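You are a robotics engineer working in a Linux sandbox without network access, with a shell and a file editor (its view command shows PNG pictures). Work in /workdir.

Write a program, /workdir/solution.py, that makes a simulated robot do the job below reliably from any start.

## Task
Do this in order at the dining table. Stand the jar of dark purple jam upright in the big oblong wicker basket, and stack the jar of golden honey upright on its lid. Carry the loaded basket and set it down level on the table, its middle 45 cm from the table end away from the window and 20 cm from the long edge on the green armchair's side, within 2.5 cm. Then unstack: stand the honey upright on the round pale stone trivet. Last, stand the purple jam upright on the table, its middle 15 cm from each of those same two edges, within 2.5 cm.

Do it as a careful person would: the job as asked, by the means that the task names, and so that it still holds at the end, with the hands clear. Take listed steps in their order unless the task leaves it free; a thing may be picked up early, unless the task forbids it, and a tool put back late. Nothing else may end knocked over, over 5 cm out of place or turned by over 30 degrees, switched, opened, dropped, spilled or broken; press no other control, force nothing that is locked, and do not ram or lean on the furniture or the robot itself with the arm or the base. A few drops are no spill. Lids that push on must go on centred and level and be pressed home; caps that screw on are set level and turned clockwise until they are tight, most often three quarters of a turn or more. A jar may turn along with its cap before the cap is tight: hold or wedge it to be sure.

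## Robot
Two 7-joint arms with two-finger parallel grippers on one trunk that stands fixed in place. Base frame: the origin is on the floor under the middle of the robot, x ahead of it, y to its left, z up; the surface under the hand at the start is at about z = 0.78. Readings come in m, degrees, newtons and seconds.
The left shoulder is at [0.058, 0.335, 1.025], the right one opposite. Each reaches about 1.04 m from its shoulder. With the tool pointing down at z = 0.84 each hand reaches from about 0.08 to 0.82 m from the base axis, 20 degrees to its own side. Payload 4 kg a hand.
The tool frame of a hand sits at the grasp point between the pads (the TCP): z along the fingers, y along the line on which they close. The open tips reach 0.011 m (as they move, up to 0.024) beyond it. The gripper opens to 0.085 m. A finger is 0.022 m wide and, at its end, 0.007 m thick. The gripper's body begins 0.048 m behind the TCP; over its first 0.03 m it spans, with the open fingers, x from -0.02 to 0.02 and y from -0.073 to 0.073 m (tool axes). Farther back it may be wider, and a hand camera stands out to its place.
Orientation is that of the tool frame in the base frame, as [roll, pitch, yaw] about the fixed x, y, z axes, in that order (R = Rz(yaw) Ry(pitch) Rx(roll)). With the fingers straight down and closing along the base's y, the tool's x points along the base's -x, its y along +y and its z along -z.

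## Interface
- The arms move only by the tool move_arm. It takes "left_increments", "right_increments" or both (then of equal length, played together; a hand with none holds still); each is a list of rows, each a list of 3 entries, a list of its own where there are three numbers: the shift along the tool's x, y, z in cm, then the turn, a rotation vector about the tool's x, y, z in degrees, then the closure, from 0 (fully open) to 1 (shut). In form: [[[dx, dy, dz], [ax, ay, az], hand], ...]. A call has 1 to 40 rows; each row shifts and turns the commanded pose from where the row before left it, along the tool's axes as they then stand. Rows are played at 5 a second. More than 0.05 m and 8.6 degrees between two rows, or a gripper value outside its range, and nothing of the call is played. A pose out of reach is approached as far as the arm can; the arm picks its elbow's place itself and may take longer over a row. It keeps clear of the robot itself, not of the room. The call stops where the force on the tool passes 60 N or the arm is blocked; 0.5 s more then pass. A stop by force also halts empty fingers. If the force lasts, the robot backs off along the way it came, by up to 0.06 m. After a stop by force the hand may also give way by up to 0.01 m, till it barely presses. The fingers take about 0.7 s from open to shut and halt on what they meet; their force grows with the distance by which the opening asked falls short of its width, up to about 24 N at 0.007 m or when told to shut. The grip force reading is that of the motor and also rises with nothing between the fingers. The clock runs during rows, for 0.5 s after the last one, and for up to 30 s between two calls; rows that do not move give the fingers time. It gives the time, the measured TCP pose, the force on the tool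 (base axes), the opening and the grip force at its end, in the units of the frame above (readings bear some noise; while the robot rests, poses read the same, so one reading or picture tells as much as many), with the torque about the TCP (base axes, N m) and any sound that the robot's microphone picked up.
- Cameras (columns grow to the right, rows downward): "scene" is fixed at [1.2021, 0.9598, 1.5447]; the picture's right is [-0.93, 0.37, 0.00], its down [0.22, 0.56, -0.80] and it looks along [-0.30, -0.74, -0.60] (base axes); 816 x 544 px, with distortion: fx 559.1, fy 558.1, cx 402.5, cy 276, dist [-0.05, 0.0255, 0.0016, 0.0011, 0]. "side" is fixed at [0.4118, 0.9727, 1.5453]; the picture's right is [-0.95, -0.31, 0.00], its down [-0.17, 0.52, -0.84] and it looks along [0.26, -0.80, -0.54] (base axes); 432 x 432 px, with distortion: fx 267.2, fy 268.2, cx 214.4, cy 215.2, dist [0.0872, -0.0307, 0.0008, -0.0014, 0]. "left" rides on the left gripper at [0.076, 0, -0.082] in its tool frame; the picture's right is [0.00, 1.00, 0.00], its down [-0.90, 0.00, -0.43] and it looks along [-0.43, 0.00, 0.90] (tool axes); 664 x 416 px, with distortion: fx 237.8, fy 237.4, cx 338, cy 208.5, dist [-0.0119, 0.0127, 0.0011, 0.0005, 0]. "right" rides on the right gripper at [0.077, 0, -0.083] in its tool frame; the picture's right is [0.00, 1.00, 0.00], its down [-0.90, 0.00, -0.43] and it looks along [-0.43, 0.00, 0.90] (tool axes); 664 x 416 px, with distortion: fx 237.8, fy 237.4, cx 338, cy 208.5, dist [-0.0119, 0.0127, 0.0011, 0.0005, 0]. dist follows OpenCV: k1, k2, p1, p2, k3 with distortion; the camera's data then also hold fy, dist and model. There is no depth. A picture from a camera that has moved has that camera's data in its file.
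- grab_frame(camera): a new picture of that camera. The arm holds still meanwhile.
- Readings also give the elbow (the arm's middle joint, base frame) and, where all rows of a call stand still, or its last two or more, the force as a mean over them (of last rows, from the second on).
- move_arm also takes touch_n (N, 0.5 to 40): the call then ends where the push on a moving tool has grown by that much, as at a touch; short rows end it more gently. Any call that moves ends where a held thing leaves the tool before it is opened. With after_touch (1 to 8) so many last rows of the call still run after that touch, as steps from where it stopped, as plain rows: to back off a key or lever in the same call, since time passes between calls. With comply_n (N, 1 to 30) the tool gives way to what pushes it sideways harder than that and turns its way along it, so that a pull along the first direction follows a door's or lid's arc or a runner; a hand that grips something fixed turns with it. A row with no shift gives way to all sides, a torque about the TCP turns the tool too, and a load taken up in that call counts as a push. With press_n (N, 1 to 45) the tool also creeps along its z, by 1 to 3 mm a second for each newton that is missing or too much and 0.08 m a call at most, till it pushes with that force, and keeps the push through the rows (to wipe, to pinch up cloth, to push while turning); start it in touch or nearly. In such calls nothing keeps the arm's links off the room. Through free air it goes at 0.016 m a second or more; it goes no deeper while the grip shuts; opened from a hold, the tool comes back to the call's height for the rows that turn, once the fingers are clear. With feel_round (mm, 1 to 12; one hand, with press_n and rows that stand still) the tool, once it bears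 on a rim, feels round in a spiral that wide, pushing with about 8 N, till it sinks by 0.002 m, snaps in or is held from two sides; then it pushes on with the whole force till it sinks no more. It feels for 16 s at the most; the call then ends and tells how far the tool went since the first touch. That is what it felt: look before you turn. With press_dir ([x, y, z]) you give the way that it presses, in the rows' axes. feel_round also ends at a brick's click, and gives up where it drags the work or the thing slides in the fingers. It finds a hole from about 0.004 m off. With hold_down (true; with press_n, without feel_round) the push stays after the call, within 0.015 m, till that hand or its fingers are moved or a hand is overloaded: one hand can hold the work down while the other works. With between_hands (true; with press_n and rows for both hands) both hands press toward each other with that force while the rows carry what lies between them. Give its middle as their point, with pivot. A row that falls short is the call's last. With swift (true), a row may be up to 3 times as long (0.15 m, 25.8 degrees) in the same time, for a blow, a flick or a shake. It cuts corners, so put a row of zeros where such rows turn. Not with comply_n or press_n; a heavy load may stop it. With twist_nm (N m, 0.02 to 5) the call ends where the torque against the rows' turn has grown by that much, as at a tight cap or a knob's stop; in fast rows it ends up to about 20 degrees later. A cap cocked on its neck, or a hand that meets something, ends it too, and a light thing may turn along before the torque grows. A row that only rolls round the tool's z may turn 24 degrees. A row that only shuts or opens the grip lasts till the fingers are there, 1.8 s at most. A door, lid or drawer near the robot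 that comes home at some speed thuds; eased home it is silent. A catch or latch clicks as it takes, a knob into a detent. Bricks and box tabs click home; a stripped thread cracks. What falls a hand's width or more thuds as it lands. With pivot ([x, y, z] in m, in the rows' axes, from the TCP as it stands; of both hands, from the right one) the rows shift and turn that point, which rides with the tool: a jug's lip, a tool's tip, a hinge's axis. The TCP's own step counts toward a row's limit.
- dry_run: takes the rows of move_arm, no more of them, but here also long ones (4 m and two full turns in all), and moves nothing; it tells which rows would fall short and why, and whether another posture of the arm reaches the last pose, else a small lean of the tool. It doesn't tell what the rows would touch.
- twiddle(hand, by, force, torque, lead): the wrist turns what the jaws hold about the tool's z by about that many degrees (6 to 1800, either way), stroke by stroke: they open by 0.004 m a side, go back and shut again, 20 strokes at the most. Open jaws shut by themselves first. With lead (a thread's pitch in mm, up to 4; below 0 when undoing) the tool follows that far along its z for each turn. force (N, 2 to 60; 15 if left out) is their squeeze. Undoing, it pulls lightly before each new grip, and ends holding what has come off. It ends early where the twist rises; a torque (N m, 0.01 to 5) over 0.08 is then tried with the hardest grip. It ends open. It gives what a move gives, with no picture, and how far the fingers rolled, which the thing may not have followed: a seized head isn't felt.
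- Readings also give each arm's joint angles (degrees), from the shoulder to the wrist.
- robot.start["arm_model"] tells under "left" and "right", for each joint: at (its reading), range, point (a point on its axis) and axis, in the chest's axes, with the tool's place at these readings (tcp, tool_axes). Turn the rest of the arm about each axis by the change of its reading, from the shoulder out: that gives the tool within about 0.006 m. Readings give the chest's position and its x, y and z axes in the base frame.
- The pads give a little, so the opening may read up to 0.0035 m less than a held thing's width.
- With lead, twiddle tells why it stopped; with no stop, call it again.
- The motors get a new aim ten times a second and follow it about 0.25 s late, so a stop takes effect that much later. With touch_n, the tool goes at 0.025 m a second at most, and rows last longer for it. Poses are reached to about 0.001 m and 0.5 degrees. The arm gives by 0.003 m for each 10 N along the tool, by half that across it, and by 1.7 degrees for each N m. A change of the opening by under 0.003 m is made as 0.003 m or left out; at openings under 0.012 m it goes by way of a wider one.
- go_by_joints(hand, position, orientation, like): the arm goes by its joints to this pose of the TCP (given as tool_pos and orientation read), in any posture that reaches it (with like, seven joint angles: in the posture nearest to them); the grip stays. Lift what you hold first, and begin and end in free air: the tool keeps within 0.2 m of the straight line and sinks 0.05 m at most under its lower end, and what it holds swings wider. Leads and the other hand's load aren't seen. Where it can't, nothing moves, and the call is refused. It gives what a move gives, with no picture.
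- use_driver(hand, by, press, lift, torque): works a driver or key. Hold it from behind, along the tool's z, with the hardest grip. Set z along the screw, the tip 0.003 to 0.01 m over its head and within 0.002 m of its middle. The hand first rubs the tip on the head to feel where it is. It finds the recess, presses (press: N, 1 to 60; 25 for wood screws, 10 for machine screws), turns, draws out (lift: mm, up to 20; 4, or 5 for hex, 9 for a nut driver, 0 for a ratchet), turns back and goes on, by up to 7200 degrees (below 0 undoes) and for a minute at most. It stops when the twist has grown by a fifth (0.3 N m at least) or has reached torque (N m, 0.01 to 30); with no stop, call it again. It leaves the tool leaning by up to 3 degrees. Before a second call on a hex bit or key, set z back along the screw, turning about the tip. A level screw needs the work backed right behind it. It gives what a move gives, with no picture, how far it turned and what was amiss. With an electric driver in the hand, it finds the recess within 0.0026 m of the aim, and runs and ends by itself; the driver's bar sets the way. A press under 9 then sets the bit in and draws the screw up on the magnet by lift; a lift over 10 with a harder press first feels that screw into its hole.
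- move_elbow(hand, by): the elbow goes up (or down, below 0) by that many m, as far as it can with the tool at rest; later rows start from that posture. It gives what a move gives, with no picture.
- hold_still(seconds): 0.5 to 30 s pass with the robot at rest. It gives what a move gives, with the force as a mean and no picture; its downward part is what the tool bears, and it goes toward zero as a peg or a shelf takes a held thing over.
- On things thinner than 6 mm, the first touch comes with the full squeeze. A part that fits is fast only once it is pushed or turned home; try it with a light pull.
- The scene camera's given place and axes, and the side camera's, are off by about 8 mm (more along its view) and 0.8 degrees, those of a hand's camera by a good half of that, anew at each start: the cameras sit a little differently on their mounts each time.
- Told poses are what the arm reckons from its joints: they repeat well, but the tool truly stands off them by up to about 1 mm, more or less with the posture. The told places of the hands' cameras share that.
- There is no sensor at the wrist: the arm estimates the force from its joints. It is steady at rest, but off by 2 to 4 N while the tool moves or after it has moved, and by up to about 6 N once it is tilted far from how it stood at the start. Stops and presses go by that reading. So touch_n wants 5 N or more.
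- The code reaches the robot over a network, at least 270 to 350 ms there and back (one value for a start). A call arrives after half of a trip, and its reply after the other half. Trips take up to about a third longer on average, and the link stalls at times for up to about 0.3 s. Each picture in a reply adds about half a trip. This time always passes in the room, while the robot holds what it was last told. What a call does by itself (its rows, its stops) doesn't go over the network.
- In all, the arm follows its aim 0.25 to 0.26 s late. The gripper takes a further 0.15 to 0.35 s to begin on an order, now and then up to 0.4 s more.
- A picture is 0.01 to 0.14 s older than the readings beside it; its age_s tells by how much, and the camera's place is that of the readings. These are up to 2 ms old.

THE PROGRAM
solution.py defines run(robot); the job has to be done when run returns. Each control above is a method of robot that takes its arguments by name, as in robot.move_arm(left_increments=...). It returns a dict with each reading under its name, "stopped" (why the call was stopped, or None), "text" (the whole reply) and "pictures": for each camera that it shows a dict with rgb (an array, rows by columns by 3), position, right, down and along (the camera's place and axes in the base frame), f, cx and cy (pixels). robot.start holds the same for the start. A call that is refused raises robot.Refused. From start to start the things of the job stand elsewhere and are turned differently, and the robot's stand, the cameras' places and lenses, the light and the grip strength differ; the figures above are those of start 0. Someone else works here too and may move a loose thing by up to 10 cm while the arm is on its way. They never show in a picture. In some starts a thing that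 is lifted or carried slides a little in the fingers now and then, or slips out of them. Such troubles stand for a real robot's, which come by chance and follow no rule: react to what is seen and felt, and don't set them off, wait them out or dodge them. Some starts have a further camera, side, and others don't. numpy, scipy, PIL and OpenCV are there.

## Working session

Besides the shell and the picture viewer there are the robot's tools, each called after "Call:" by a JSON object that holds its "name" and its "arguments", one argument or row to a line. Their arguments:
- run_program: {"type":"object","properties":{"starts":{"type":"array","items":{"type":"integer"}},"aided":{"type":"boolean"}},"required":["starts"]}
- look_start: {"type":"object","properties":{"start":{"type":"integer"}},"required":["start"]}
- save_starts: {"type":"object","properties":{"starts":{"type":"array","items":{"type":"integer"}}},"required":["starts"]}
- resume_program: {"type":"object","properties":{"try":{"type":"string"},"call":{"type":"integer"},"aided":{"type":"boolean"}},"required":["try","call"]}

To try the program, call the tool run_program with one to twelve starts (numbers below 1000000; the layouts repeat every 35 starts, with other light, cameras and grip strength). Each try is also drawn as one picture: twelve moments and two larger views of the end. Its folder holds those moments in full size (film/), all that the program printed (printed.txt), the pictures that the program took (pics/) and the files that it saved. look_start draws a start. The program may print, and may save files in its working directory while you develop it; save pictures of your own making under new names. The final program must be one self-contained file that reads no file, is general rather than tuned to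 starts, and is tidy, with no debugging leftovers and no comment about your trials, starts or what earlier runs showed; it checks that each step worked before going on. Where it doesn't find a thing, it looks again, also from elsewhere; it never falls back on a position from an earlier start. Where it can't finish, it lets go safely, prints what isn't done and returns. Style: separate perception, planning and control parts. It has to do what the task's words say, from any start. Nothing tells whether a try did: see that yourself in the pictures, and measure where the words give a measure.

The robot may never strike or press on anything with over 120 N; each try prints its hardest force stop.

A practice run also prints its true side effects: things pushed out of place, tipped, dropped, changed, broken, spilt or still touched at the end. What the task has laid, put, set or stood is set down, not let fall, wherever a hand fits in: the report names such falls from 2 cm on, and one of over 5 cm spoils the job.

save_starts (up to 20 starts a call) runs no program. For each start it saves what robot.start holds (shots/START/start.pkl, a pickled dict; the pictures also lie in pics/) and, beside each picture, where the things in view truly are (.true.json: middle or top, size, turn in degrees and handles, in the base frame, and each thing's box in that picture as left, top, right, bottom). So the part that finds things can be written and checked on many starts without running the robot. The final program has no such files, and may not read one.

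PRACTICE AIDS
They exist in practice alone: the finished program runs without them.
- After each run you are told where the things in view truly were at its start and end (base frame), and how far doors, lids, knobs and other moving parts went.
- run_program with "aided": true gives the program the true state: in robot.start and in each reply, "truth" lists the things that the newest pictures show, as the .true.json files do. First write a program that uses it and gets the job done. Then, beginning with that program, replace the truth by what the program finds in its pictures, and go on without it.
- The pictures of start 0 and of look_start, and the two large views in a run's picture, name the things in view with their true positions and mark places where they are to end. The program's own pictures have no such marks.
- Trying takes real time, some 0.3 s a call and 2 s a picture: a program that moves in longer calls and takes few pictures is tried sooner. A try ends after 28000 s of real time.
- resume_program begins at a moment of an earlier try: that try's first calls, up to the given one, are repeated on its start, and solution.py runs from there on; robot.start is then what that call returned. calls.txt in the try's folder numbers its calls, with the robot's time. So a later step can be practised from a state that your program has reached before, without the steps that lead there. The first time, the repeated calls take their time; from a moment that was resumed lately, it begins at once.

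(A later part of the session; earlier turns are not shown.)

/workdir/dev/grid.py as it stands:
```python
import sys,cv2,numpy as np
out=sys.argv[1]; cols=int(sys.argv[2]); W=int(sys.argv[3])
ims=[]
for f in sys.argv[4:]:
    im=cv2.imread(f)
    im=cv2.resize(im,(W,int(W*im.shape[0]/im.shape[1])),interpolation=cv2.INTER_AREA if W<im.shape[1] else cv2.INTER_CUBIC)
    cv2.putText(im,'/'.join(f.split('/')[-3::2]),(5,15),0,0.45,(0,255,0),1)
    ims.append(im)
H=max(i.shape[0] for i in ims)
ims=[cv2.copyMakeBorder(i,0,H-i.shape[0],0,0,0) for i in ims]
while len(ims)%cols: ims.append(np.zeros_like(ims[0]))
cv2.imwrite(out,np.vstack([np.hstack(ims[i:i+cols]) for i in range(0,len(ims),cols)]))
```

View /workdir/pics/g.png

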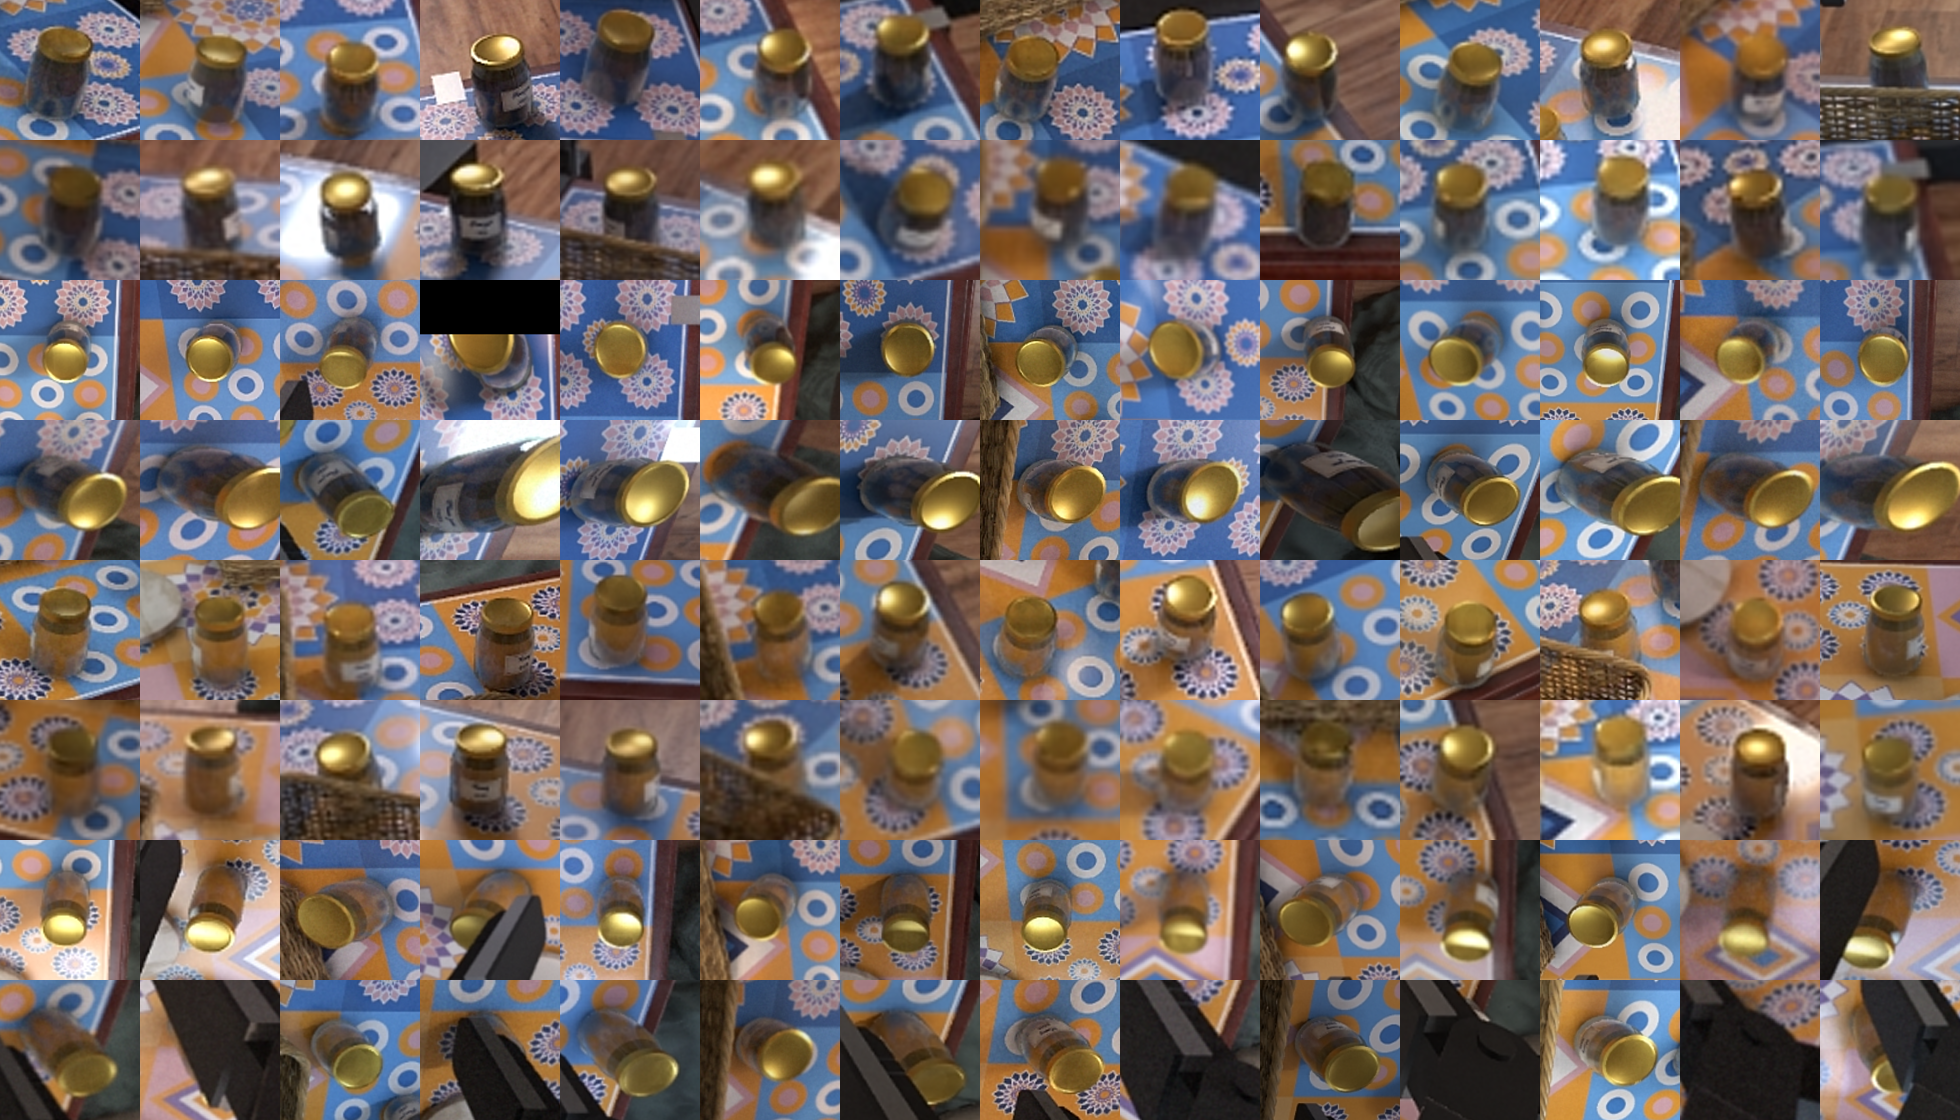

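View /workdir/pics/g2.png

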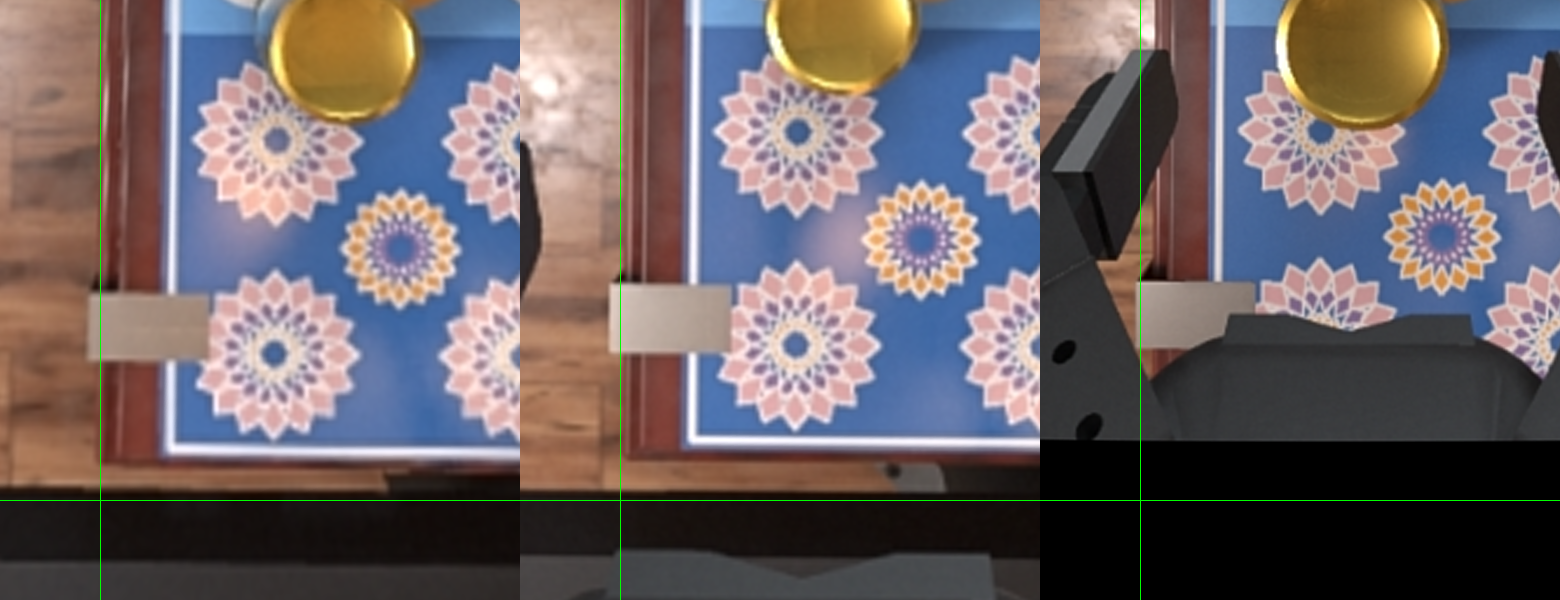

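```bash
cd /workdir; cat > solution.py <<'E'
import numpy as np, time, pickle
from scipy.spatial.transform import Rotation as Rot
np.set_printoptions(precision=4,suppress=True)
def pose_of(r,h):
    return np.array(r[h+'_tool_pos']), Rot.from_euler('xyz',r[h+'_orientation'],degrees=True).as_matrix()
def tool(az,tilt):
    a,t=np.radians([az,tilt])
    d=np.array([np.cos(a),np.sin(a),0]); 
    z=np.sin(t)*d+np.array([0,0,-np.cos(t)])
    x=np.cos(t)*d+np.array([0,0,np.sin(t)])
    return np.column_stack([x,np.cross(z,x),z])
def ease(n):
    t=np.arange(1,n+1)/n
    return t*t*(3-2*t)
class B:
    def __init__(s,robot):
        s.robot=robot; s.r=robot.start; s.cmd={h:pose_of(s.r,h) for h in('left','right')}
        s.q={'left':np.r_[s.cmd['left'][0],-180,0],'right':np.r_[s.cmd['right'][0],180,0]}
        s.g={'left':0,'right':0}
    def play(s,paths,**kw):
        a={}
        for h,qs in paths.items():
            p,R=s.cmd[h]; rows=[]
            for q in qs:
                p1,R1=q[:3],tool(*q[3:])
                rows.append([list(100*R.T@(p1-p)),list(Rot.from_matrix(R.T@R1).as_rotvec(degrees=True)),s.g[h]])
                p,R=p1,R1
            a[h+'_increments']=rows; s.cmd[h]=(p,R); s.q[h]=np.array(qs[-1])
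        r=s.r=s.robot.move_arm(**a,**kw)
        for h in paths:
            p,R=pose_of(r,h)
            print(r['time_s'],h,s.q[h],'err',p-s.cmd[h][0],np.round(Rot.from_matrix(s.cmd[h][1].T@R).as_rotvec(degrees=True),1),'F',r[h+'_contact_force'],r[h+'_moment'],'gap',r[h+'_finger_gap'],r[h+'_grasp_force'],r[h+'_joint angles'],r['stopped'], [l for l in r['text'].split('\n') if not l.startswith(('left_','right_','chest','time','truth')) and 'allow' not in l])
            if r['stopped']:
                s.cmd[h]=(p,s.cmd[h][1]); s.q[h][:3]=p
        return r
    def go(s,speed=0.2,opts={},**t):
        n=2
        for h,q in t.items():
            d=np.array(q)-s.q[h]
            n=max(n,int(np.ceil(1.5*max(np.linalg.norm(d[:3])/(speed*0.2),np.linalg.norm(d[3:])/8))))
        return s.play({h:[s.q[h]+(np.array(q)-s.q[h])*e for e in ease(n)] for h,q in t.items()},**opts)
    def grip(s,**g):
        s.g.update(g); return s.play({h:[s.q[h]]*2 for h in g})
    def look(s,*cams):
        for c in cams: r=s.robot.grab_frame(camera=c)
        for t in r['truth']:
            if 'centre' in t and t['name'].startswith(('jar','wick','round')): print('   ',t['name'],t['centre'],t['yaw'],t['tilt'])
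def run(robot):
    b=B(robot)
    T={t['name']:np.array(t['centre']) for t in robot.start['truth'] if 'centre' in t}
    jam,hon,bas,tri=[T[k][:2] for k in('jar of plum jam','jar of honey','wicker basket','round trivet')]
    b.go(left=[0.45,0.25,1.15,0,0],right=[0.35,-0.45,1.15,0,0])
    def pick(xy,top,az,tilt):
        b.go(left=[*xy,1.08,az,tilt]); b.go(left=[*xy,top+0.05,az,tilt]); b.look('left')
        b.go(left=[*xy,top-0.022,az,tilt],speed=0.08); b.look('left'); b.grip(left=1); b.look('left')
        b.go(left=[*xy,1.08,az,tilt],speed=0.12); b.look('left')
    def place(xy,z,az,tilt):
        b.go(left=[*xy,1.08,az,tilt],speed=0.15); b.look('left')
        b.go(left=[*xy,z+0.072+0.012,az,tilt],speed=0.1)
        b.play({'left':[np.r_[xy,z+0.072+0.012-0.002*i,az,tilt] for i in range(1,13)]},touch_n=6)
        b.look('left'); b.grip(left=0); b.look('left')
        b.go(left=[*b.q['left'][:2],z+0.16,az,tilt],speed=0.1); b.look('left','scene')
        b.go(left=[*xy,1.08,az,tilt])
    pick(jam,0.874,-20,25); place(bas,0.788,-40,25)
    pick(hon,0.874,-10,25); place(bas,0.882,-40,25)
    # carry
    goal=np.array([0.68,0.11]); turn=45
    def hands(c,yaw,dz):
        a=np.radians(yaw); R=np.array([[np.cos(a),-np.sin(a)],[np.sin(a),np.cos(a)]])
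        return dict(left=np.r_[c+R@[0.09,0.117],0.89+dz,yaw,15],right=np.r_[c+R@[-0.09,-0.117],0.89+dz,yaw,25])
    b.go(**hands(bas,0,0.19)); b.look('left','right')
    b.grip(left=0.4,right=0.4)
    b.go(**hands(bas,0,0.06)); b.look('left','right')
    b.go(**hands(bas,0,0),speed=0.06); b.look('left','right','scene')
    b.grip(left=1,right=1); b.look('left','right')
    b.go(**hands(bas,0,0.04),speed=0.04); b.look('left','right','scene')
    ps=[hands(bas+(goal-bas)*e,turn*e,0.04) for e in ease(36)]
    b.play({h:[p[h] for p in ps] for h in('left','right')}); b.look('left','right','scene')
    b.go(**hands(goal,turn,0.008),speed=0.04)
    ps=[hands(goal,turn,0.008-0.002*i) for i in range(1,9)]
    b.play({h:[p[h] for p in ps] for h in('left','right')},touch_n=6); b.look('scene')
    b.grip(left=0.4,right=0.4)
    b.go(**hands(goal,turn,0.12),speed=0.1); b.look('left','right','scene')
    b.go(right=[0.35,-0.45,1.15,0,0]); b.grip(left=0)
    pick(goal,0.976,-15,45); place(tri,0.799,-18,45)
    pick(goal,0.882,-30,10); place([0.38,0.16],0.78,-60,10)
E
```

```text
(no output)
```

Call:
{"name": "run_program", "arguments": {
  "starts": [0],
  "aided": true
}}

```text
start 0: the program ran to its end; ended at 186 s after 113 calls; force stops 1, the hardest at 72 N; side effects: none; picture: runs/004_start0/film.png
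truly, at the start (base frame, m): jar of plum jam middle [0.471, 0.195, 0.827], turned -76.0 degrees; wicker basket top [0.577, -0.108, 0.788], turned 180.0 degrees; jar of honey middle [0.676, 0.205, 0.827], turned 46.0 degrees; wicker basket middle [0.577, -0.108, 0.845], turned 180.0 degrees; dining table top [0.9, 0.13, 0.78], turned 180.0 degrees; round trivet middle [0.924, 0.049, 0.79], turned 132.0 degrees; remote control power key middle [0.52, -0.39, 0.801], slid to -0.0 (shut 0.0, open 0.003); remote control middle [0.45, -0.39, 0.789], turned -90.0 degrees
truly, at the end (base frame, m): jar of plum jam middle [0.592, 0.147, 0.835], turned -39.0 degrees; wicker basket top [0.589, 0.145, 0.788], turned -123.0 degrees; jar of honey middle [0.907, 0.056, 0.846], turned 58.0 degrees; wicker basket middle [0.589, 0.145, 0.845], turned -123.0 degrees; dining table top [0.9, 0.13, 0.78], turned 180.0 degrees; round trivet middle [0.924, 0.049, 0.79], turned 132.0 degrees; remote control middle [0.45, -0.39, 0.789], turned -90.0 degrees; remote control power key middle [0.52, -0.39, 0.801], slid to -0.0 (shut 0.0, open 0.003)
truly, parts that move: remote control power key slides from 0 (shut) to 3 (open) mm: -0 at the start, -0 to -0 on the way, -0 at the end
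 0.07, -0.15] gap 0.0 18.8 [16.4, 56.5, -18.0, 10.5, 13.8, 106.7, 8.6] None ['stops so far: 2, the hardest at 72 N']
    jar of plum jam [0.592, 0.147, 0.835] -39.0 0
    jar of honey [0.907, 0.056, 0.846] 58.0 0
    wicker basket [0.589, 0.145, 0.845] -123.0 0
    round trivet [0.924, 0.049, 0.79] 132.0 0
169.9 left [  0.38   0.16   1.08 -60.    10.  ] err [ 0.0156 -0.0043  0.0148] [-2.1 -2.2 -0.7] F [1.5, -0.6, -1.5] [0.21, 0.05, -0.02] gap 0.0 18.0 [-7.2, 7.3, -33.4, 91.6, -2.2, 77.1, 34.1] None ['stops so far: 2, the hardest at 72 N']
    jar of plum jam [0.592, 0.147, 0.835] -39.0 0
    jar of honey [0.907, 0.056, 0.846] 58.0 0
    wicker basket [0.589, 0.145, 0.845] -123.0 0
    round trivet [0.924, 0.049, 0.79] 132.0 0
174.6 left [  0.38    0.16    0.864 -60.     10.   ] err [ 0.0035 -0.0022  0.015 ] [-2.2 -2.2 -0.7] F [-1.3, 0.2, 1.1] [0.13, -0.37, 0.14] gap 0.0 18.5 [-0.4, 21.4, -29.1, 120.0, 7.0, 35.9, 27.5] None ['stops so far: 2, the hardest at 72 N']
177.8 left [  0.38   0.16   0.84 -60.    10.  ] err [ 0.0018 -0.0023  0.0148] [-2.2 -2.2 -0.7] F [0.2, -0.5, 1.5] [0.16, 0.0, 0.04] gap 0.0 18.5 [1.6, 24.3, -27.2, 122.1, 9.0, 31.1, 25.7] None ['stops so far: 2, the hardest at 72 N']
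    jar of plum jam [0.592, 0.147, 0.835] -39.0 0
    jar of honey [0.907, 0.056, 0.846] 58.0 0
    wicker basket [0.589, 0.145, 0.845] -123.0 0
    round trivet [0.924, 0.049, 0.79] 132.0 0
180.4 left [  0.38   0.16   0.84 -60.    10.  ] err [ 0.002  -0.0024  0.0152] [-2.2 -2.2 -0.7] F [0.1, -0.5, 1.6] [0.17, 0.0, 0.04] gap 0.0851 0.1 [1.5, 24.2, -27.2, 122.1, 9.0, 31.1, 25.7] None ['stops so far: 2, the hardest at 72 N']
    jar of plum jam [0.592, 0.147, 0.835] -39.0 0
    jar of honey [0.907, 0.056, 0.846] 58.0 0
    wicker basket [0.589, 0.145, 0.845] -123.0 0
    round trivet [0.924, 0.049, 0.79] 132.0 0
183.3 left [  0.38   0.16   0.94 -60.    10.  ] err [ 0.0083 -0.0035  0.0153] [-2.1 -2.2 -0.7] F [-0.5, -0.2, -1.2] [0.06, -0.16, -0.15] gap 0.0851 0.1 [-4.1, 13.9, -31.9, 111.8, 1.6, 50.9, 31.8] None ['stops so far: 2, the hardest at 72 N']
    jar of plum jam [0.592, 0.147, 0.835] -39.0 0
    jar of honey [0.907, 0.056, 0.846] 58.0 0
    wicker basket [0.589, 0.145, 0.845] -123.0 0
    round trivet [0.924, 0.049, 0.79] 132.0 0
186.3 left [  0.38   0.16   1.08 -60.    10.  ] err [ 0.0149 -0.005   0.0156] [-2.1 -2.2 -0.7] F [0.1, -1.3, -0.7] [0.32, 0.0, -0.2] gap 0.0851 0.1 [-5.9, 7.0, -31.9, 91.6, -2.5, 77.1, 34.2] None ['stops so far: 2, the hardest at 72 N']
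```

```bash
cd /workdir; python3 - <<'E'
last={}
for l in open('runs/004_start0/printed.txt'):
    l=l.rstrip()
    if l.startswith('    '):
        k=l.split('[')[0]
        if last.get(k)!=l: print(l)
        last[k]=l
    else:
        import re
        l=re.sub(r'\s+',' ',l); l=re.sub(r' \[[-0-9., ]*\] None \[.*\]$','',l)
        if float(l.split()[0])<150: print(l[:330])
E
```

```text
7.5 left [0.45 0.25 1.15 0. 0. ] err [-0.0005 0. -0.0002] [-0.1 -0.1 -0. ] F [0.9, -0.6, -1.1] [0.06, 0.11, 0.08] gap 0.0851 0.1
7.5 right [ 0.35 -0.45 1.15 0. 0. ] err [0.0005 0.0011 0.0006] [ 0. 0.2 -0.2] F [0.0, 1.3, 0.5] [-0.09, 0.13, -0.04] gap 0.0851 0.0
9.7 left [ 0.471 0.195 1.08 -20. 25. ] err [ 0. 0.0005 -0.0007] [-0. 0.2 0.1] F [-0.1, 0.9, -1.1] [-0.07, -0.16, 0.02] gap 0.0851 0.1
11.7 left [ 0.471 0.195 0.924 -20. 25. ] err [-0.0009 -0.0001 -0.0012] [-0.1 0.1 0.1] F [-0.2, 0.6, 0.6] [-0.04, -0.01, 0.02] gap 0.0851 0.0
    jar of plum jam [0.471, 0.195, 0.827] -76.0 0
    jar of honey [0.676, 0.205, 0.827] 46.0 0
    wicker basket [0.577, -0.108, 0.845] 180.0 0
    round trivet [0.924, 0.049, 0.79] 132.0 0
14.3 left [ 0.471 0.195 0.852 -20. 25. ] err [-0.0001 0.0005 -0.0005] [-0.1 0.1 0.1] F [1.2, 0.6, -0.7] [0.01, 0.16, 0.08] gap 0.0851 0.0
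17.0 left [ 0.471 0.195 0.852 -20. 25. ] err [ 0.0001 -0.0002 0.0004] [-0.1 -0.1 -0.2] F [-2.5, -1.9, 0.4] [-0.03, -0.17, 0.09] gap 0.0669 23.4
    jar of plum jam [0.471, 0.196, 0.827] -75.0 0
21.3 left [ 0.471 0.195 1.08 -20. 25. ] err [ 0. 0.0001 -0.0004] [-0. 0. -0.2] F [1.0, 0.3, -7.0] [0.02, -0.01, -0.3] gap 0.0669 24.0
    jar of plum jam [0.471, 0.196, 1.054] -75.0 0
25.9 left [ 0.577 -0.108 1.08 -40. 25. ] err [ 0.0006 -0.0005 -0.0012] [ 0.1 -0. -0.3] F [-0.5, -0.6, -6.0] [0.26, 0.05, 0.06] gap 0.0669 23.5
    jar of plum jam [0.578, -0.107, 1.054] -95.0 0
30.4 left [ 0.577 -0.108 0.872 -40. 25. ] err [ 0.0005 0.0007 -0.0009] [ 0.1 -0. -0.3] F [-0.1, 0.5, -6.5] [-0.26, -0.2, 0.09] gap 0.0669 23.4
32.9 left [ 0.577 -0.108 0.848 -40. 25. ] err [0.0015 0.0001 0.0123] [ 0. 0. -0.3] F [-0.3, 0.6, -2.2] [-0.22, 0.04, 0.05] gap 0.0669 23.8 [28.9, 46.3, -20.1, 81.3, 28.3, 31.5, -21.6] stopped in row 8 (left hand): the force on the tool changed by as much as was asked; the commanded pose now lies on the row's line, as far along a
    jar of plum jam [0.579, -0.107, 0.835] -95.0 0
35.0 left [ 0.5785 -0.1079 0.8603 -40. 25. ] err [-0.0007 -0.0002 -0.0003] [ 0. 0. -0.3] F [0.0, 0.8, -1.1] [-0.23, 0.07, 0.02] gap 0.0851 0.2
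38.4 left [ 0.5785 -0.1079 0.948 -40. 25. ] err [-0.0006 -0.0003 -0.0008] [ 0. 0. -0.3] F [0.7, -0.4, -0.9] [0.03, -0.08, -0.11] gap 0.0851 0.0
41.1 left [ 0.577 -0.108 1.08 -40. 25. ] err [-0.0019 -0.0004 -0.0005] [ 0. 0. -0.3] F [-0.1, 1.1, -0.7] [-0.13, -0.11, -0.28] gap 0.0851 0.1
45.3 left [ 0.676 0.205 1.08 -10. 25. ] err [-0.0016 -0.0013 0.0008] [0. 0.2 0.2] F [0.2, 0.9, -2.8] [-0.24, -0.45, -0.08] gap 0.0851 0.1
47.4 left [ 0.676 0.205 0.924 -10. 25. ] err [-0.002 -0.0002 -0.0002] [0. 0.1 0.2] F [-1.1, 1.8, -2.0] [-0.1, -0.37, 0.11] gap 0.0851 0.0
50.0 left [ 0.676 0.205 0.852 -10. 25. ] err [-0.0012 -0.0002 0.0007] [-0.1 0.1 0.2] F [0.0, 1.3, -0.7] [-0.04, -0.16, 0.29] gap 0.0851 0.0
52.8 left [ 0.676 0.205 0.852 -10. 25. ] err [-0.0013 -0.0008 0.0012] [-0. 0.1 -0.2] F [-1.7, -1.4, -0.7] [0.04, -0.13, 0.29] gap 0.0669 24.1
    jar of honey [0.676, 0.205, 0.827] 47.0 0
57.1 left [ 0.676 0.205 1.08 -10. 25. ] err [-0.0014 -0.0013 0.0011] [ 0. 0.1 -0.3] F [-0.6, 1.1, -7.9] [-0.11, -0.5, -0.34] gap 0.0669 24.0
    jar of honey [0.676, 0.205, 1.054] 47.0 0
62.5 left [ 0.577 -0.108 1.08 -40. 25. ] err [-0.001 0.0002 0.0006] [ 0. -0. -0.1] F [0.4, -0.2, -7.1] [0.03, 0.03, 0.03] gap 0.0669 23.5
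    jar of honey [0.578, -0.108, 1.054] 17.0 0
65.5 left [ 0.577 -0.108 0.966 -40. 25. ] err [-0.0016 0. 0.0006] [ 0. -0. -0.1] F [-0.4, 0.8, -6.1] [-0.07, -0.08, -0.02] gap 0.0669 23.5
68.1 left [ 0.577 -0.108 0.942 -40. 25. ] err [-0.0006 -0.0003 0.0132] [ 0. 0.1 -0.1] F [-0.9, 0.4, -1.8] [-0.13, -0.17, 0.27] gap 0.0669 23.9 [27.0, 40.2, -24.6, 74.6, 24.3, 44.4, -16.9] stopped in row 9 (left hand): the force on the tool changed by as much as was asked; the commanded pose now lies on the row's line, as far alo
    jar of honey [0.578, -0.108, 0.929] 17.0 0
70.2 left [ 0.5764 -0.1083 0.9552 -40. 25. ] err [ 0. -0.0001 0.0001] [ 0. -0. -0.1] F [0.3, 0.7, -0.9] [-0.22, -0.01, 0.05] gap 0.0851 0.1
73.6 left [ 0.5764 -0.1083 1.042 -40. 25. ] err [-0.0006 -0.0001 -0.0004] [ 0. -0. -0.1] F [-0.1, -0.7, -1.4] [0.14, -0.16, -0.18] gap 0.0851 0.0
75.7 left [ 0.577 -0.108 1.08 -40. 25. ] err [-0.0008 -0.0001 -0.0006] [-0.1 0. -0.1] F [1.1, 1.9, -2.2] [-0.16, -0.08, -0.33] gap 0.0851 0.0
79.5 left [ 0.667 0.009 1.08 0. 15. ] err [-0.0007 0.0002 -0.0008] [ 0.1 -0.1 0.2] F [0.3, -0.6, -1.6] [-0.05, -0.23, -0.09] gap 0.0851 0.2
79.5 right [ 0.487 -0.225 1.08 0. 25. ] err [-0.0009 0.0005 0.0009] [ 0.2 0.4 -0.2] F [-0.1, -1.0, 1.5] [0.2, 0.08, 0.11] gap 0.0851 0.1
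83.0 left [ 0.667 0.009 1.08 0. 15. ] err [-0.0007 0.0001 -0.0006] [ 0.3 -0.1 -0.3] F [0.5, -0.7, -2.1] [0.03, -0.22, -0.12] gap 0.0512 0.1
83.0 right [ 0.487 -0.225 1.08 0. 25. ] err [-0.0006 0.0018 0.0007] [ 0.2 0.3 -0.3] F [-0.4, -1.3, 1.6] [0.21, 0.02, 0.14] gap 0.0512 0.1
85.5 left [ 0.667 0.009 0.95 0. 15. ] err [-0.0001 -0. 0.0004] [ 0.2 -0. -0.3] F [0.8, 0.6, -1.0] [0.09, -0.03, 0.05] gap 0.0512 0.1
85.5 right [ 0.487 -0.225 0.95 0. 25. ] err [0.0002 0.0021 0.0009] [ 0.2 0.3 -0.2] F [0.5, 0.1, 1.5] [0.13, 0.06, 0.18] gap 0.0512 0.1
88.8 left [ 0.667 0.009 0.89 0. 15. ] err [-0.0007 -0.0001 0.0002] [ 0.3 -0.1 -0.2] F [0.1, 0.2, -0.6] [-0.11, -0.08, 0.25] gap 0.0512 0.1
88.8 right [ 0.487 -0.225 0.89 0. 25. ] err [0. 0.0015 0.0013] [ 0.2 0.3 -0.3] F [-0.5, 0.0, 2.4] [0.16, 0.11, 0.14] gap 0.0512 0.1
92.3 left [ 0.667 0.009 0.89 0. 15. ] err [-0.0004 -0.0002 0.0004] [-1.3 -0.3 -0.9] F [-0.2, 0.2, -0.4] [-0.96, -0.36, 0.52] gap 0.0115 23.1
92.3 right [ 0.487 -0.225 0.89 0. 25. ] err [ 0. -0.0005 0.0005] [1.2 0.3 0.9] F [0.8, -5.1, 3.1] [1.0, 0.36, 0.21] gap 0.0115 22.7
    jar of plum jam [0.579, -0.106, 0.835] -95.0 0
    jar of honey [0.578, -0.107, 0.929] 16.0 0
    wicker basket [0.577, -0.107, 0.845] 180.0 0
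95.7 left [ 0.667 0.009 0.93 0. 15. ] err [0.0001 0.0004 0. ] [-1. -0.2 -0.8] F [1.6, 2.5, -9.1] [-0.62, -0.16, -0.16] gap 0.0115 22.4
95.7 right [ 0.487 -0.225 0.93 0. 25. ] err [-0.0004 0.0011 0.0005] [1.3 0.3 0.7] F [-1.1, -3.9, -8.0] [1.09, -0.12, -0.09] gap 0.0115 23.6
    jar of plum jam [0.58, -0.105, 0.875] -95.0 0
    jar of honey [0.578, -0.106, 0.969] 16.0 0
    wicker basket [0.577, -0.106, 0.885] 180.0 0
105.1 left [ 0.6609 0.2564 0.93 45. 15. ] err [0.0003 0.0006 0.0012] [-1.4 0.4 -0.7] F [0.4, 4.1, -8.4] [-0.5, -0.79, -0.03] gap 0.0112 22.8
105.1 right [ 0.6991 -0.0364 0.93 45. 25. ] err [-0.0004 0.0009 -0.0007] [ 1.5 -0.4 0.7] F [1.5, -4.7, -7.4] [0.82, 0.71, 0.01] gap 0.0112 23.1
    jar of plum jam [0.681, 0.115, 0.875] -50.0 1
    jar of honey [0.68, 0.112, 0.969] 61.0 1
    wicker basket [0.68, 0.112, 0.885] -136.0 1
108.7 left [ 0.6609 0.2564 0.898 45. 15. ] err [-0.0003 0.0007 0.0015] [-1.4 0.5 -0.9] F [-1.4, 2.7, -8.4] [-0.32, -0.85, 0.21] gap 0.0115 22.7
108.7 right [ 0.6991 -0.0364 0.898 45. 25. ] err [-0.0001 0.0012 -0.0002] [ 1.5 -0.4 0.7] F [1.0, -4.5, -5.8] [0.84, 0.81, 0.18] gap 0.0112 22.8
111.1 left [ 0.6609 0.2564 0.882 45. 15. ] err [0.0005 0.0007 0.0096] [-2.2 0. -1. ] F [-0.3, 2.6, -8.3] [-0.46, -0.49, 0.04] gap 0.0102 23.4 [11.9, 40.8, -1.3, 78.3, 15.8, 51.8, -67.3] stopped in row 8 (right hand): the force on the tool changed by as much as was asked; the commanded pose now lies on the row's line, as far alon
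111.1 right [ 0.6991 -0.0364 0.882 45. 25. ] err [0.0017 0.001 0.0091] [ 2.7 -0.7 1.5] F [1.1, -4.5, -4.4] [0.91, 0.74, 0.1] gap 0.0102 23.1 [3.9, 51.8, -32.5, 67.4, 18.1, 44.6, 13.0] stopped in row 8 (right hand): the force on the tool changed by as much as was asked; the commanded pose now lies on the row's line, as far along 
    jar of plum jam [0.681, 0.114, 0.835] -50.0 0
    jar of honey [0.682, 0.113, 0.929] 61.0 0
    wicker basket [0.681, 0.112, 0.845] -135.0 0
114.1 left [ 0.6614 0.2571 0.8916 45. 15. ] err [-0.001 -0.001 -0.0017] [ 0.2 -0.2 -0.2] F [0.4, -1.0, -0.8] [0.38, -0.14, 0.09] gap 0.0506 0.0
114.1 right [ 0.7008 -0.0354 0.8911 45. 25. ] err [-0.001 0.0001 -0.0001] [ 1.4 -0.5 0.8] F [0.6, -0.7, 1.1] [0.05, 0.11, 0.25] gap 0.0512 0.0
116.7 left [ 0.6609 0.2564 1.01 45. 15. ] err [-0.002 -0.001 -0.0013] [ 0.2 -0.2 -0.2] F [0.8, -0.4, -1.8] [0.36, -0.13, -0.13] gap 0.0506 0.0
116.7 right [ 0.6991 -0.0364 1.01 45. 25. ] err [ 0.0026 -0.0004 0.0005] [ 1.5 -0.5 0.7] F [0.9, -1.7, -0.4] [0.32, 0.08, 0.09] gap 0.0512 0.0
    jar of plum jam [0.682, 0.114, 0.835] -50.0 0
    wicker basket [0.681, 0.111, 0.845] -135.0 0
123.1 right [ 0.35 -0.45 1.15 0. 0. ] err [ 0.0069 -0.0036 0.0041] [ 0.9 -1.4 0. ] F [0.5, 0.5, 0.7] [0.06, 0.26, 0.02] gap 0.0512 0.1
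124.9 left [ 0.6609 0.2564 1.01 45. 15. ] err [-0.0016 -0.001 -0.0017] [ 0.2 -0.2 -0.2] F [0.4, -0.7, -2.6] [0.44, -0.23, -0.01] gap 0.0851 0.1
128.3 left [ 0.68 0.11 1.08 -15. 45. ] err [-0.0012 -0.0003 -0.0015] [ 0.5 -0.1 0. ] F [0.7, 1.8, -2.0] [-0.31, -0.25, -0.18] gap 0.0851 0.1
129.7 left [ 0.68 0.11 1.026 -15. 45. ] err [-0.0015 -0.0011 -0.0023] [ 0.5 -0.2 -0.1] F [-1.6, 2.0, -0.8] [-0.14, -0.36, 0.18] gap 0.0851 0.0
132.3 left [ 0.68 0.11 0.954 -15. 45. ] err [-0.0012 -0.0012 -0.0022] [ 0.3 0.1 -0.1] F [-0.1, 2.0, -1.0] [-0.33, -0.17, 0.05] gap 0.0851 0.1
135.1 left [ 0.68 0.11 0.954 -15. 45. ] err [-0.0008 -0.0006 -0.0008] [0.1 0.3 0.1] F [-0.4, 3.4, 1.0] [-0.25, -0.34, -0.06] gap 0.0646 24.0
    jar of honey [0.682, 0.11, 0.929] 60.0 0
137.9 left [ 0.68 0.11 1.08 -15. 45. ] err [-0.0013 -0.0007 -0.002 ] [0.1 0.2 0.1] F [-3.2, 1.3, -6.8] [-0.04, -0.56, -0.03] gap 0.0646 23.8
    jar of honey [0.682, 0.11, 1.054] 60.0 0
142.1 left [ 0.924 0.049 1.08 -18. 45. ] err [-0.0043 -0.0001 -0.0334] [ 0.1 -1.6 -0.1] F [-1.8, 2.9, -6.1] [-0.17, -0.29, 0.04] gap 0.0646 24.2
    jar of honey [0.921, 0.05, 1.004] 57.0 3
144.0 left [ 0.924 0.049 0.883 -18. 45. ] err [-0.0171 0.0043 -0.0134] [ 0. -12.6 -0.2] F [0.0, 0.9, -4.2] [-0.13, -0.4, 0.07] gap 0.0646 24.2 [16.8, 79.0, -23.0, 7.8, 23.7, 61.5, -2.3] stopped in row 2 (left hand): the arm was blocked; the commanded pose is now the measured one ['stops so far: 1', 'stopped in row 2 (left hand):
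145.3 left [ 0.924 0.049 0.859 -18. 45. ] err [-0.0155 0.0048 0.0102] [ 0. -12.8 -0.2] F [-0.1, 2.2, -4.6] [-0.34, -0.4, -0.18] gap 0.0646 24.0 [17.7, 81.2, -22.7, 2.2, 23.0, 64.5, -0.8] stopped in row 2 (left hand): the force on the tool changed by as much as was asked; the commanded pose now lies on the row's line, as far alon
    jar of honey [0.906, 0.056, 0.846] 58.0 0
147.6 left [ 0.9085 0.0538 0.8692 -18. 45. ] err [-0.0003 -0.0001 0.0008] [ 0.1 -12.8 -0.2] F [0.9, 1.0, -1.4] [-0.15, -0.26, -0.12] gap 0.0851 0.0
    jar of honey [0.907, 0.056, 0.846] 58.0 0
149.4 left [ 0.9085 0.0538 0.959 -18. 45. ] err [ 0.0007 0. -0.0783] [ 0.1 -12.3 -0.2] F [1.0, 1.4, -2.1] [-0.37, -0.26, -0.29] gap 0.0851 0.1
    jar of plum jam [0.6, 0.143, 0.835] -38.0 0
    wicker basket [0.597, 0.141, 0.845] -123.0 0
    jar of plum jam [0.592, 0.147, 0.835] -39.0 0
    wicker basket [0.59, 0.145, 0.845] -123.0 0
    wicker basket [0.589, 0.145, 0.845] -123.0 0
```

View /workdir/runs/004_start0/film.png

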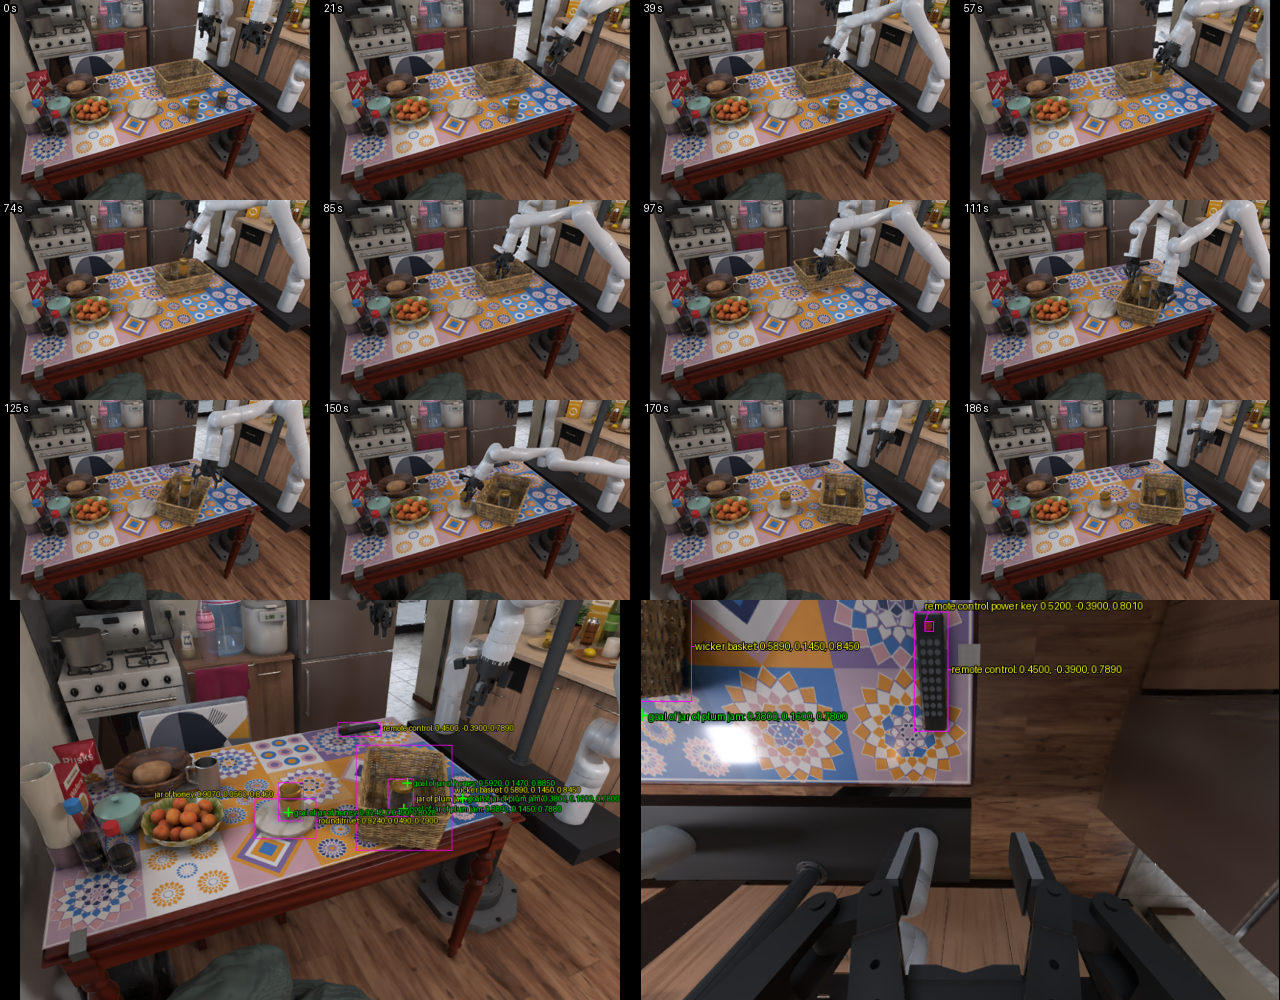

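```bash
cd /workdir; grep -o "stopped in row[^\[]*" runs/004_start0/printed.txt | sort -u | cut -c1-400; ls runs/004_start0/pics/*.png | xargs -n1 basename | tr '\n' ' '; d=runs/004_start0/pics; python3 dev/grid.py pics/g.png 3 664 $(ls $d/*_left.png | sed -n '2,6p;9p;15p;18,24p') $(ls $d/*_right.png | sed -n '3p')
```

```text
stopped in row 2 (left hand): the arm was blocked; the commanded pose is now the measured one 
stopped in row 2 (left hand): the arm was blocked; the commanded pose is now the measured one']
stopped in row 2 (left hand): the force on the tool changed by as much as was asked; the commanded pose now lies on the row's line, as far along as the tool got 
stopped in row 2 (left hand): the force on the tool changed by as much as was asked; the commanded pose now lies on the row's line, as far along as the tool got"]
stopped in row 5 (left hand): the force on the tool passed its limit at 72 N (the readings are from after the stop); the commanded pose is now the measured one 
stopped in row 5 (left hand): the force on the tool passed its limit at 72 N (the readings are from after the stop); the commanded pose is now the measured one']
stopped in row 8 (left hand): the force on the tool changed by as much as was asked; the commanded pose now lies on the row's line, as far along as the tool got 
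stopped in row 8 (left hand): the force on the tool changed by as much as was asked; the commanded pose now lies on the row's line, as far along as the tool got"]
stopped in row 8 (right hand): the force on the tool changed by as much as was asked; the commanded pose now lies on the row's line, as far along as the tool got 
stopped in row 8 (right hand): the force on the tool changed by as much as was asked; the commanded pose now lies on the row's line, as far along as the tool got"]
stopped in row 9 (left hand): the force on the tool changed by as much as was asked; the commanded pose now lies on the row's line, as far along as the tool got 
stopped in row 9 (left hand): the force on the tool changed by as much as was asked; the commanded pose now lies on the row's line, as far along as the tool got"]
000_left.png 000_right.png 000_scene.png 000_side.png 005_left.png 008_left.png 010_left.png 013_left.png 015_left.png 019_left.png 021_left.png 024_left.png 025_scene.png 030_left.png 032_left.png 035_left.png 038_left.png 041_left.png 045_left.png 047_left.png 050_left.png 051_scene.png 055_left.png 056_right.png 060_left.png 061_right.png 063_left.png 064_right.png 065_scene.png 067_left.png 068_right.png 071_left.png 072_right.png 073_scene.png 076_left.png 077_right.png 078_scene.png 081_scene.png 084_left.png 085_right.png 087_scene.png 093_left.png 096_left.png 098_left.png 100_left.png 103_left.png 106_left.png 108_left.png 110_left.png 112_scene.png 116_left.png 119_left.png 121_left.png 123_left.png 126_left.png 129_left.png 132_left.png 134_left.png 135_scene.png 
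```

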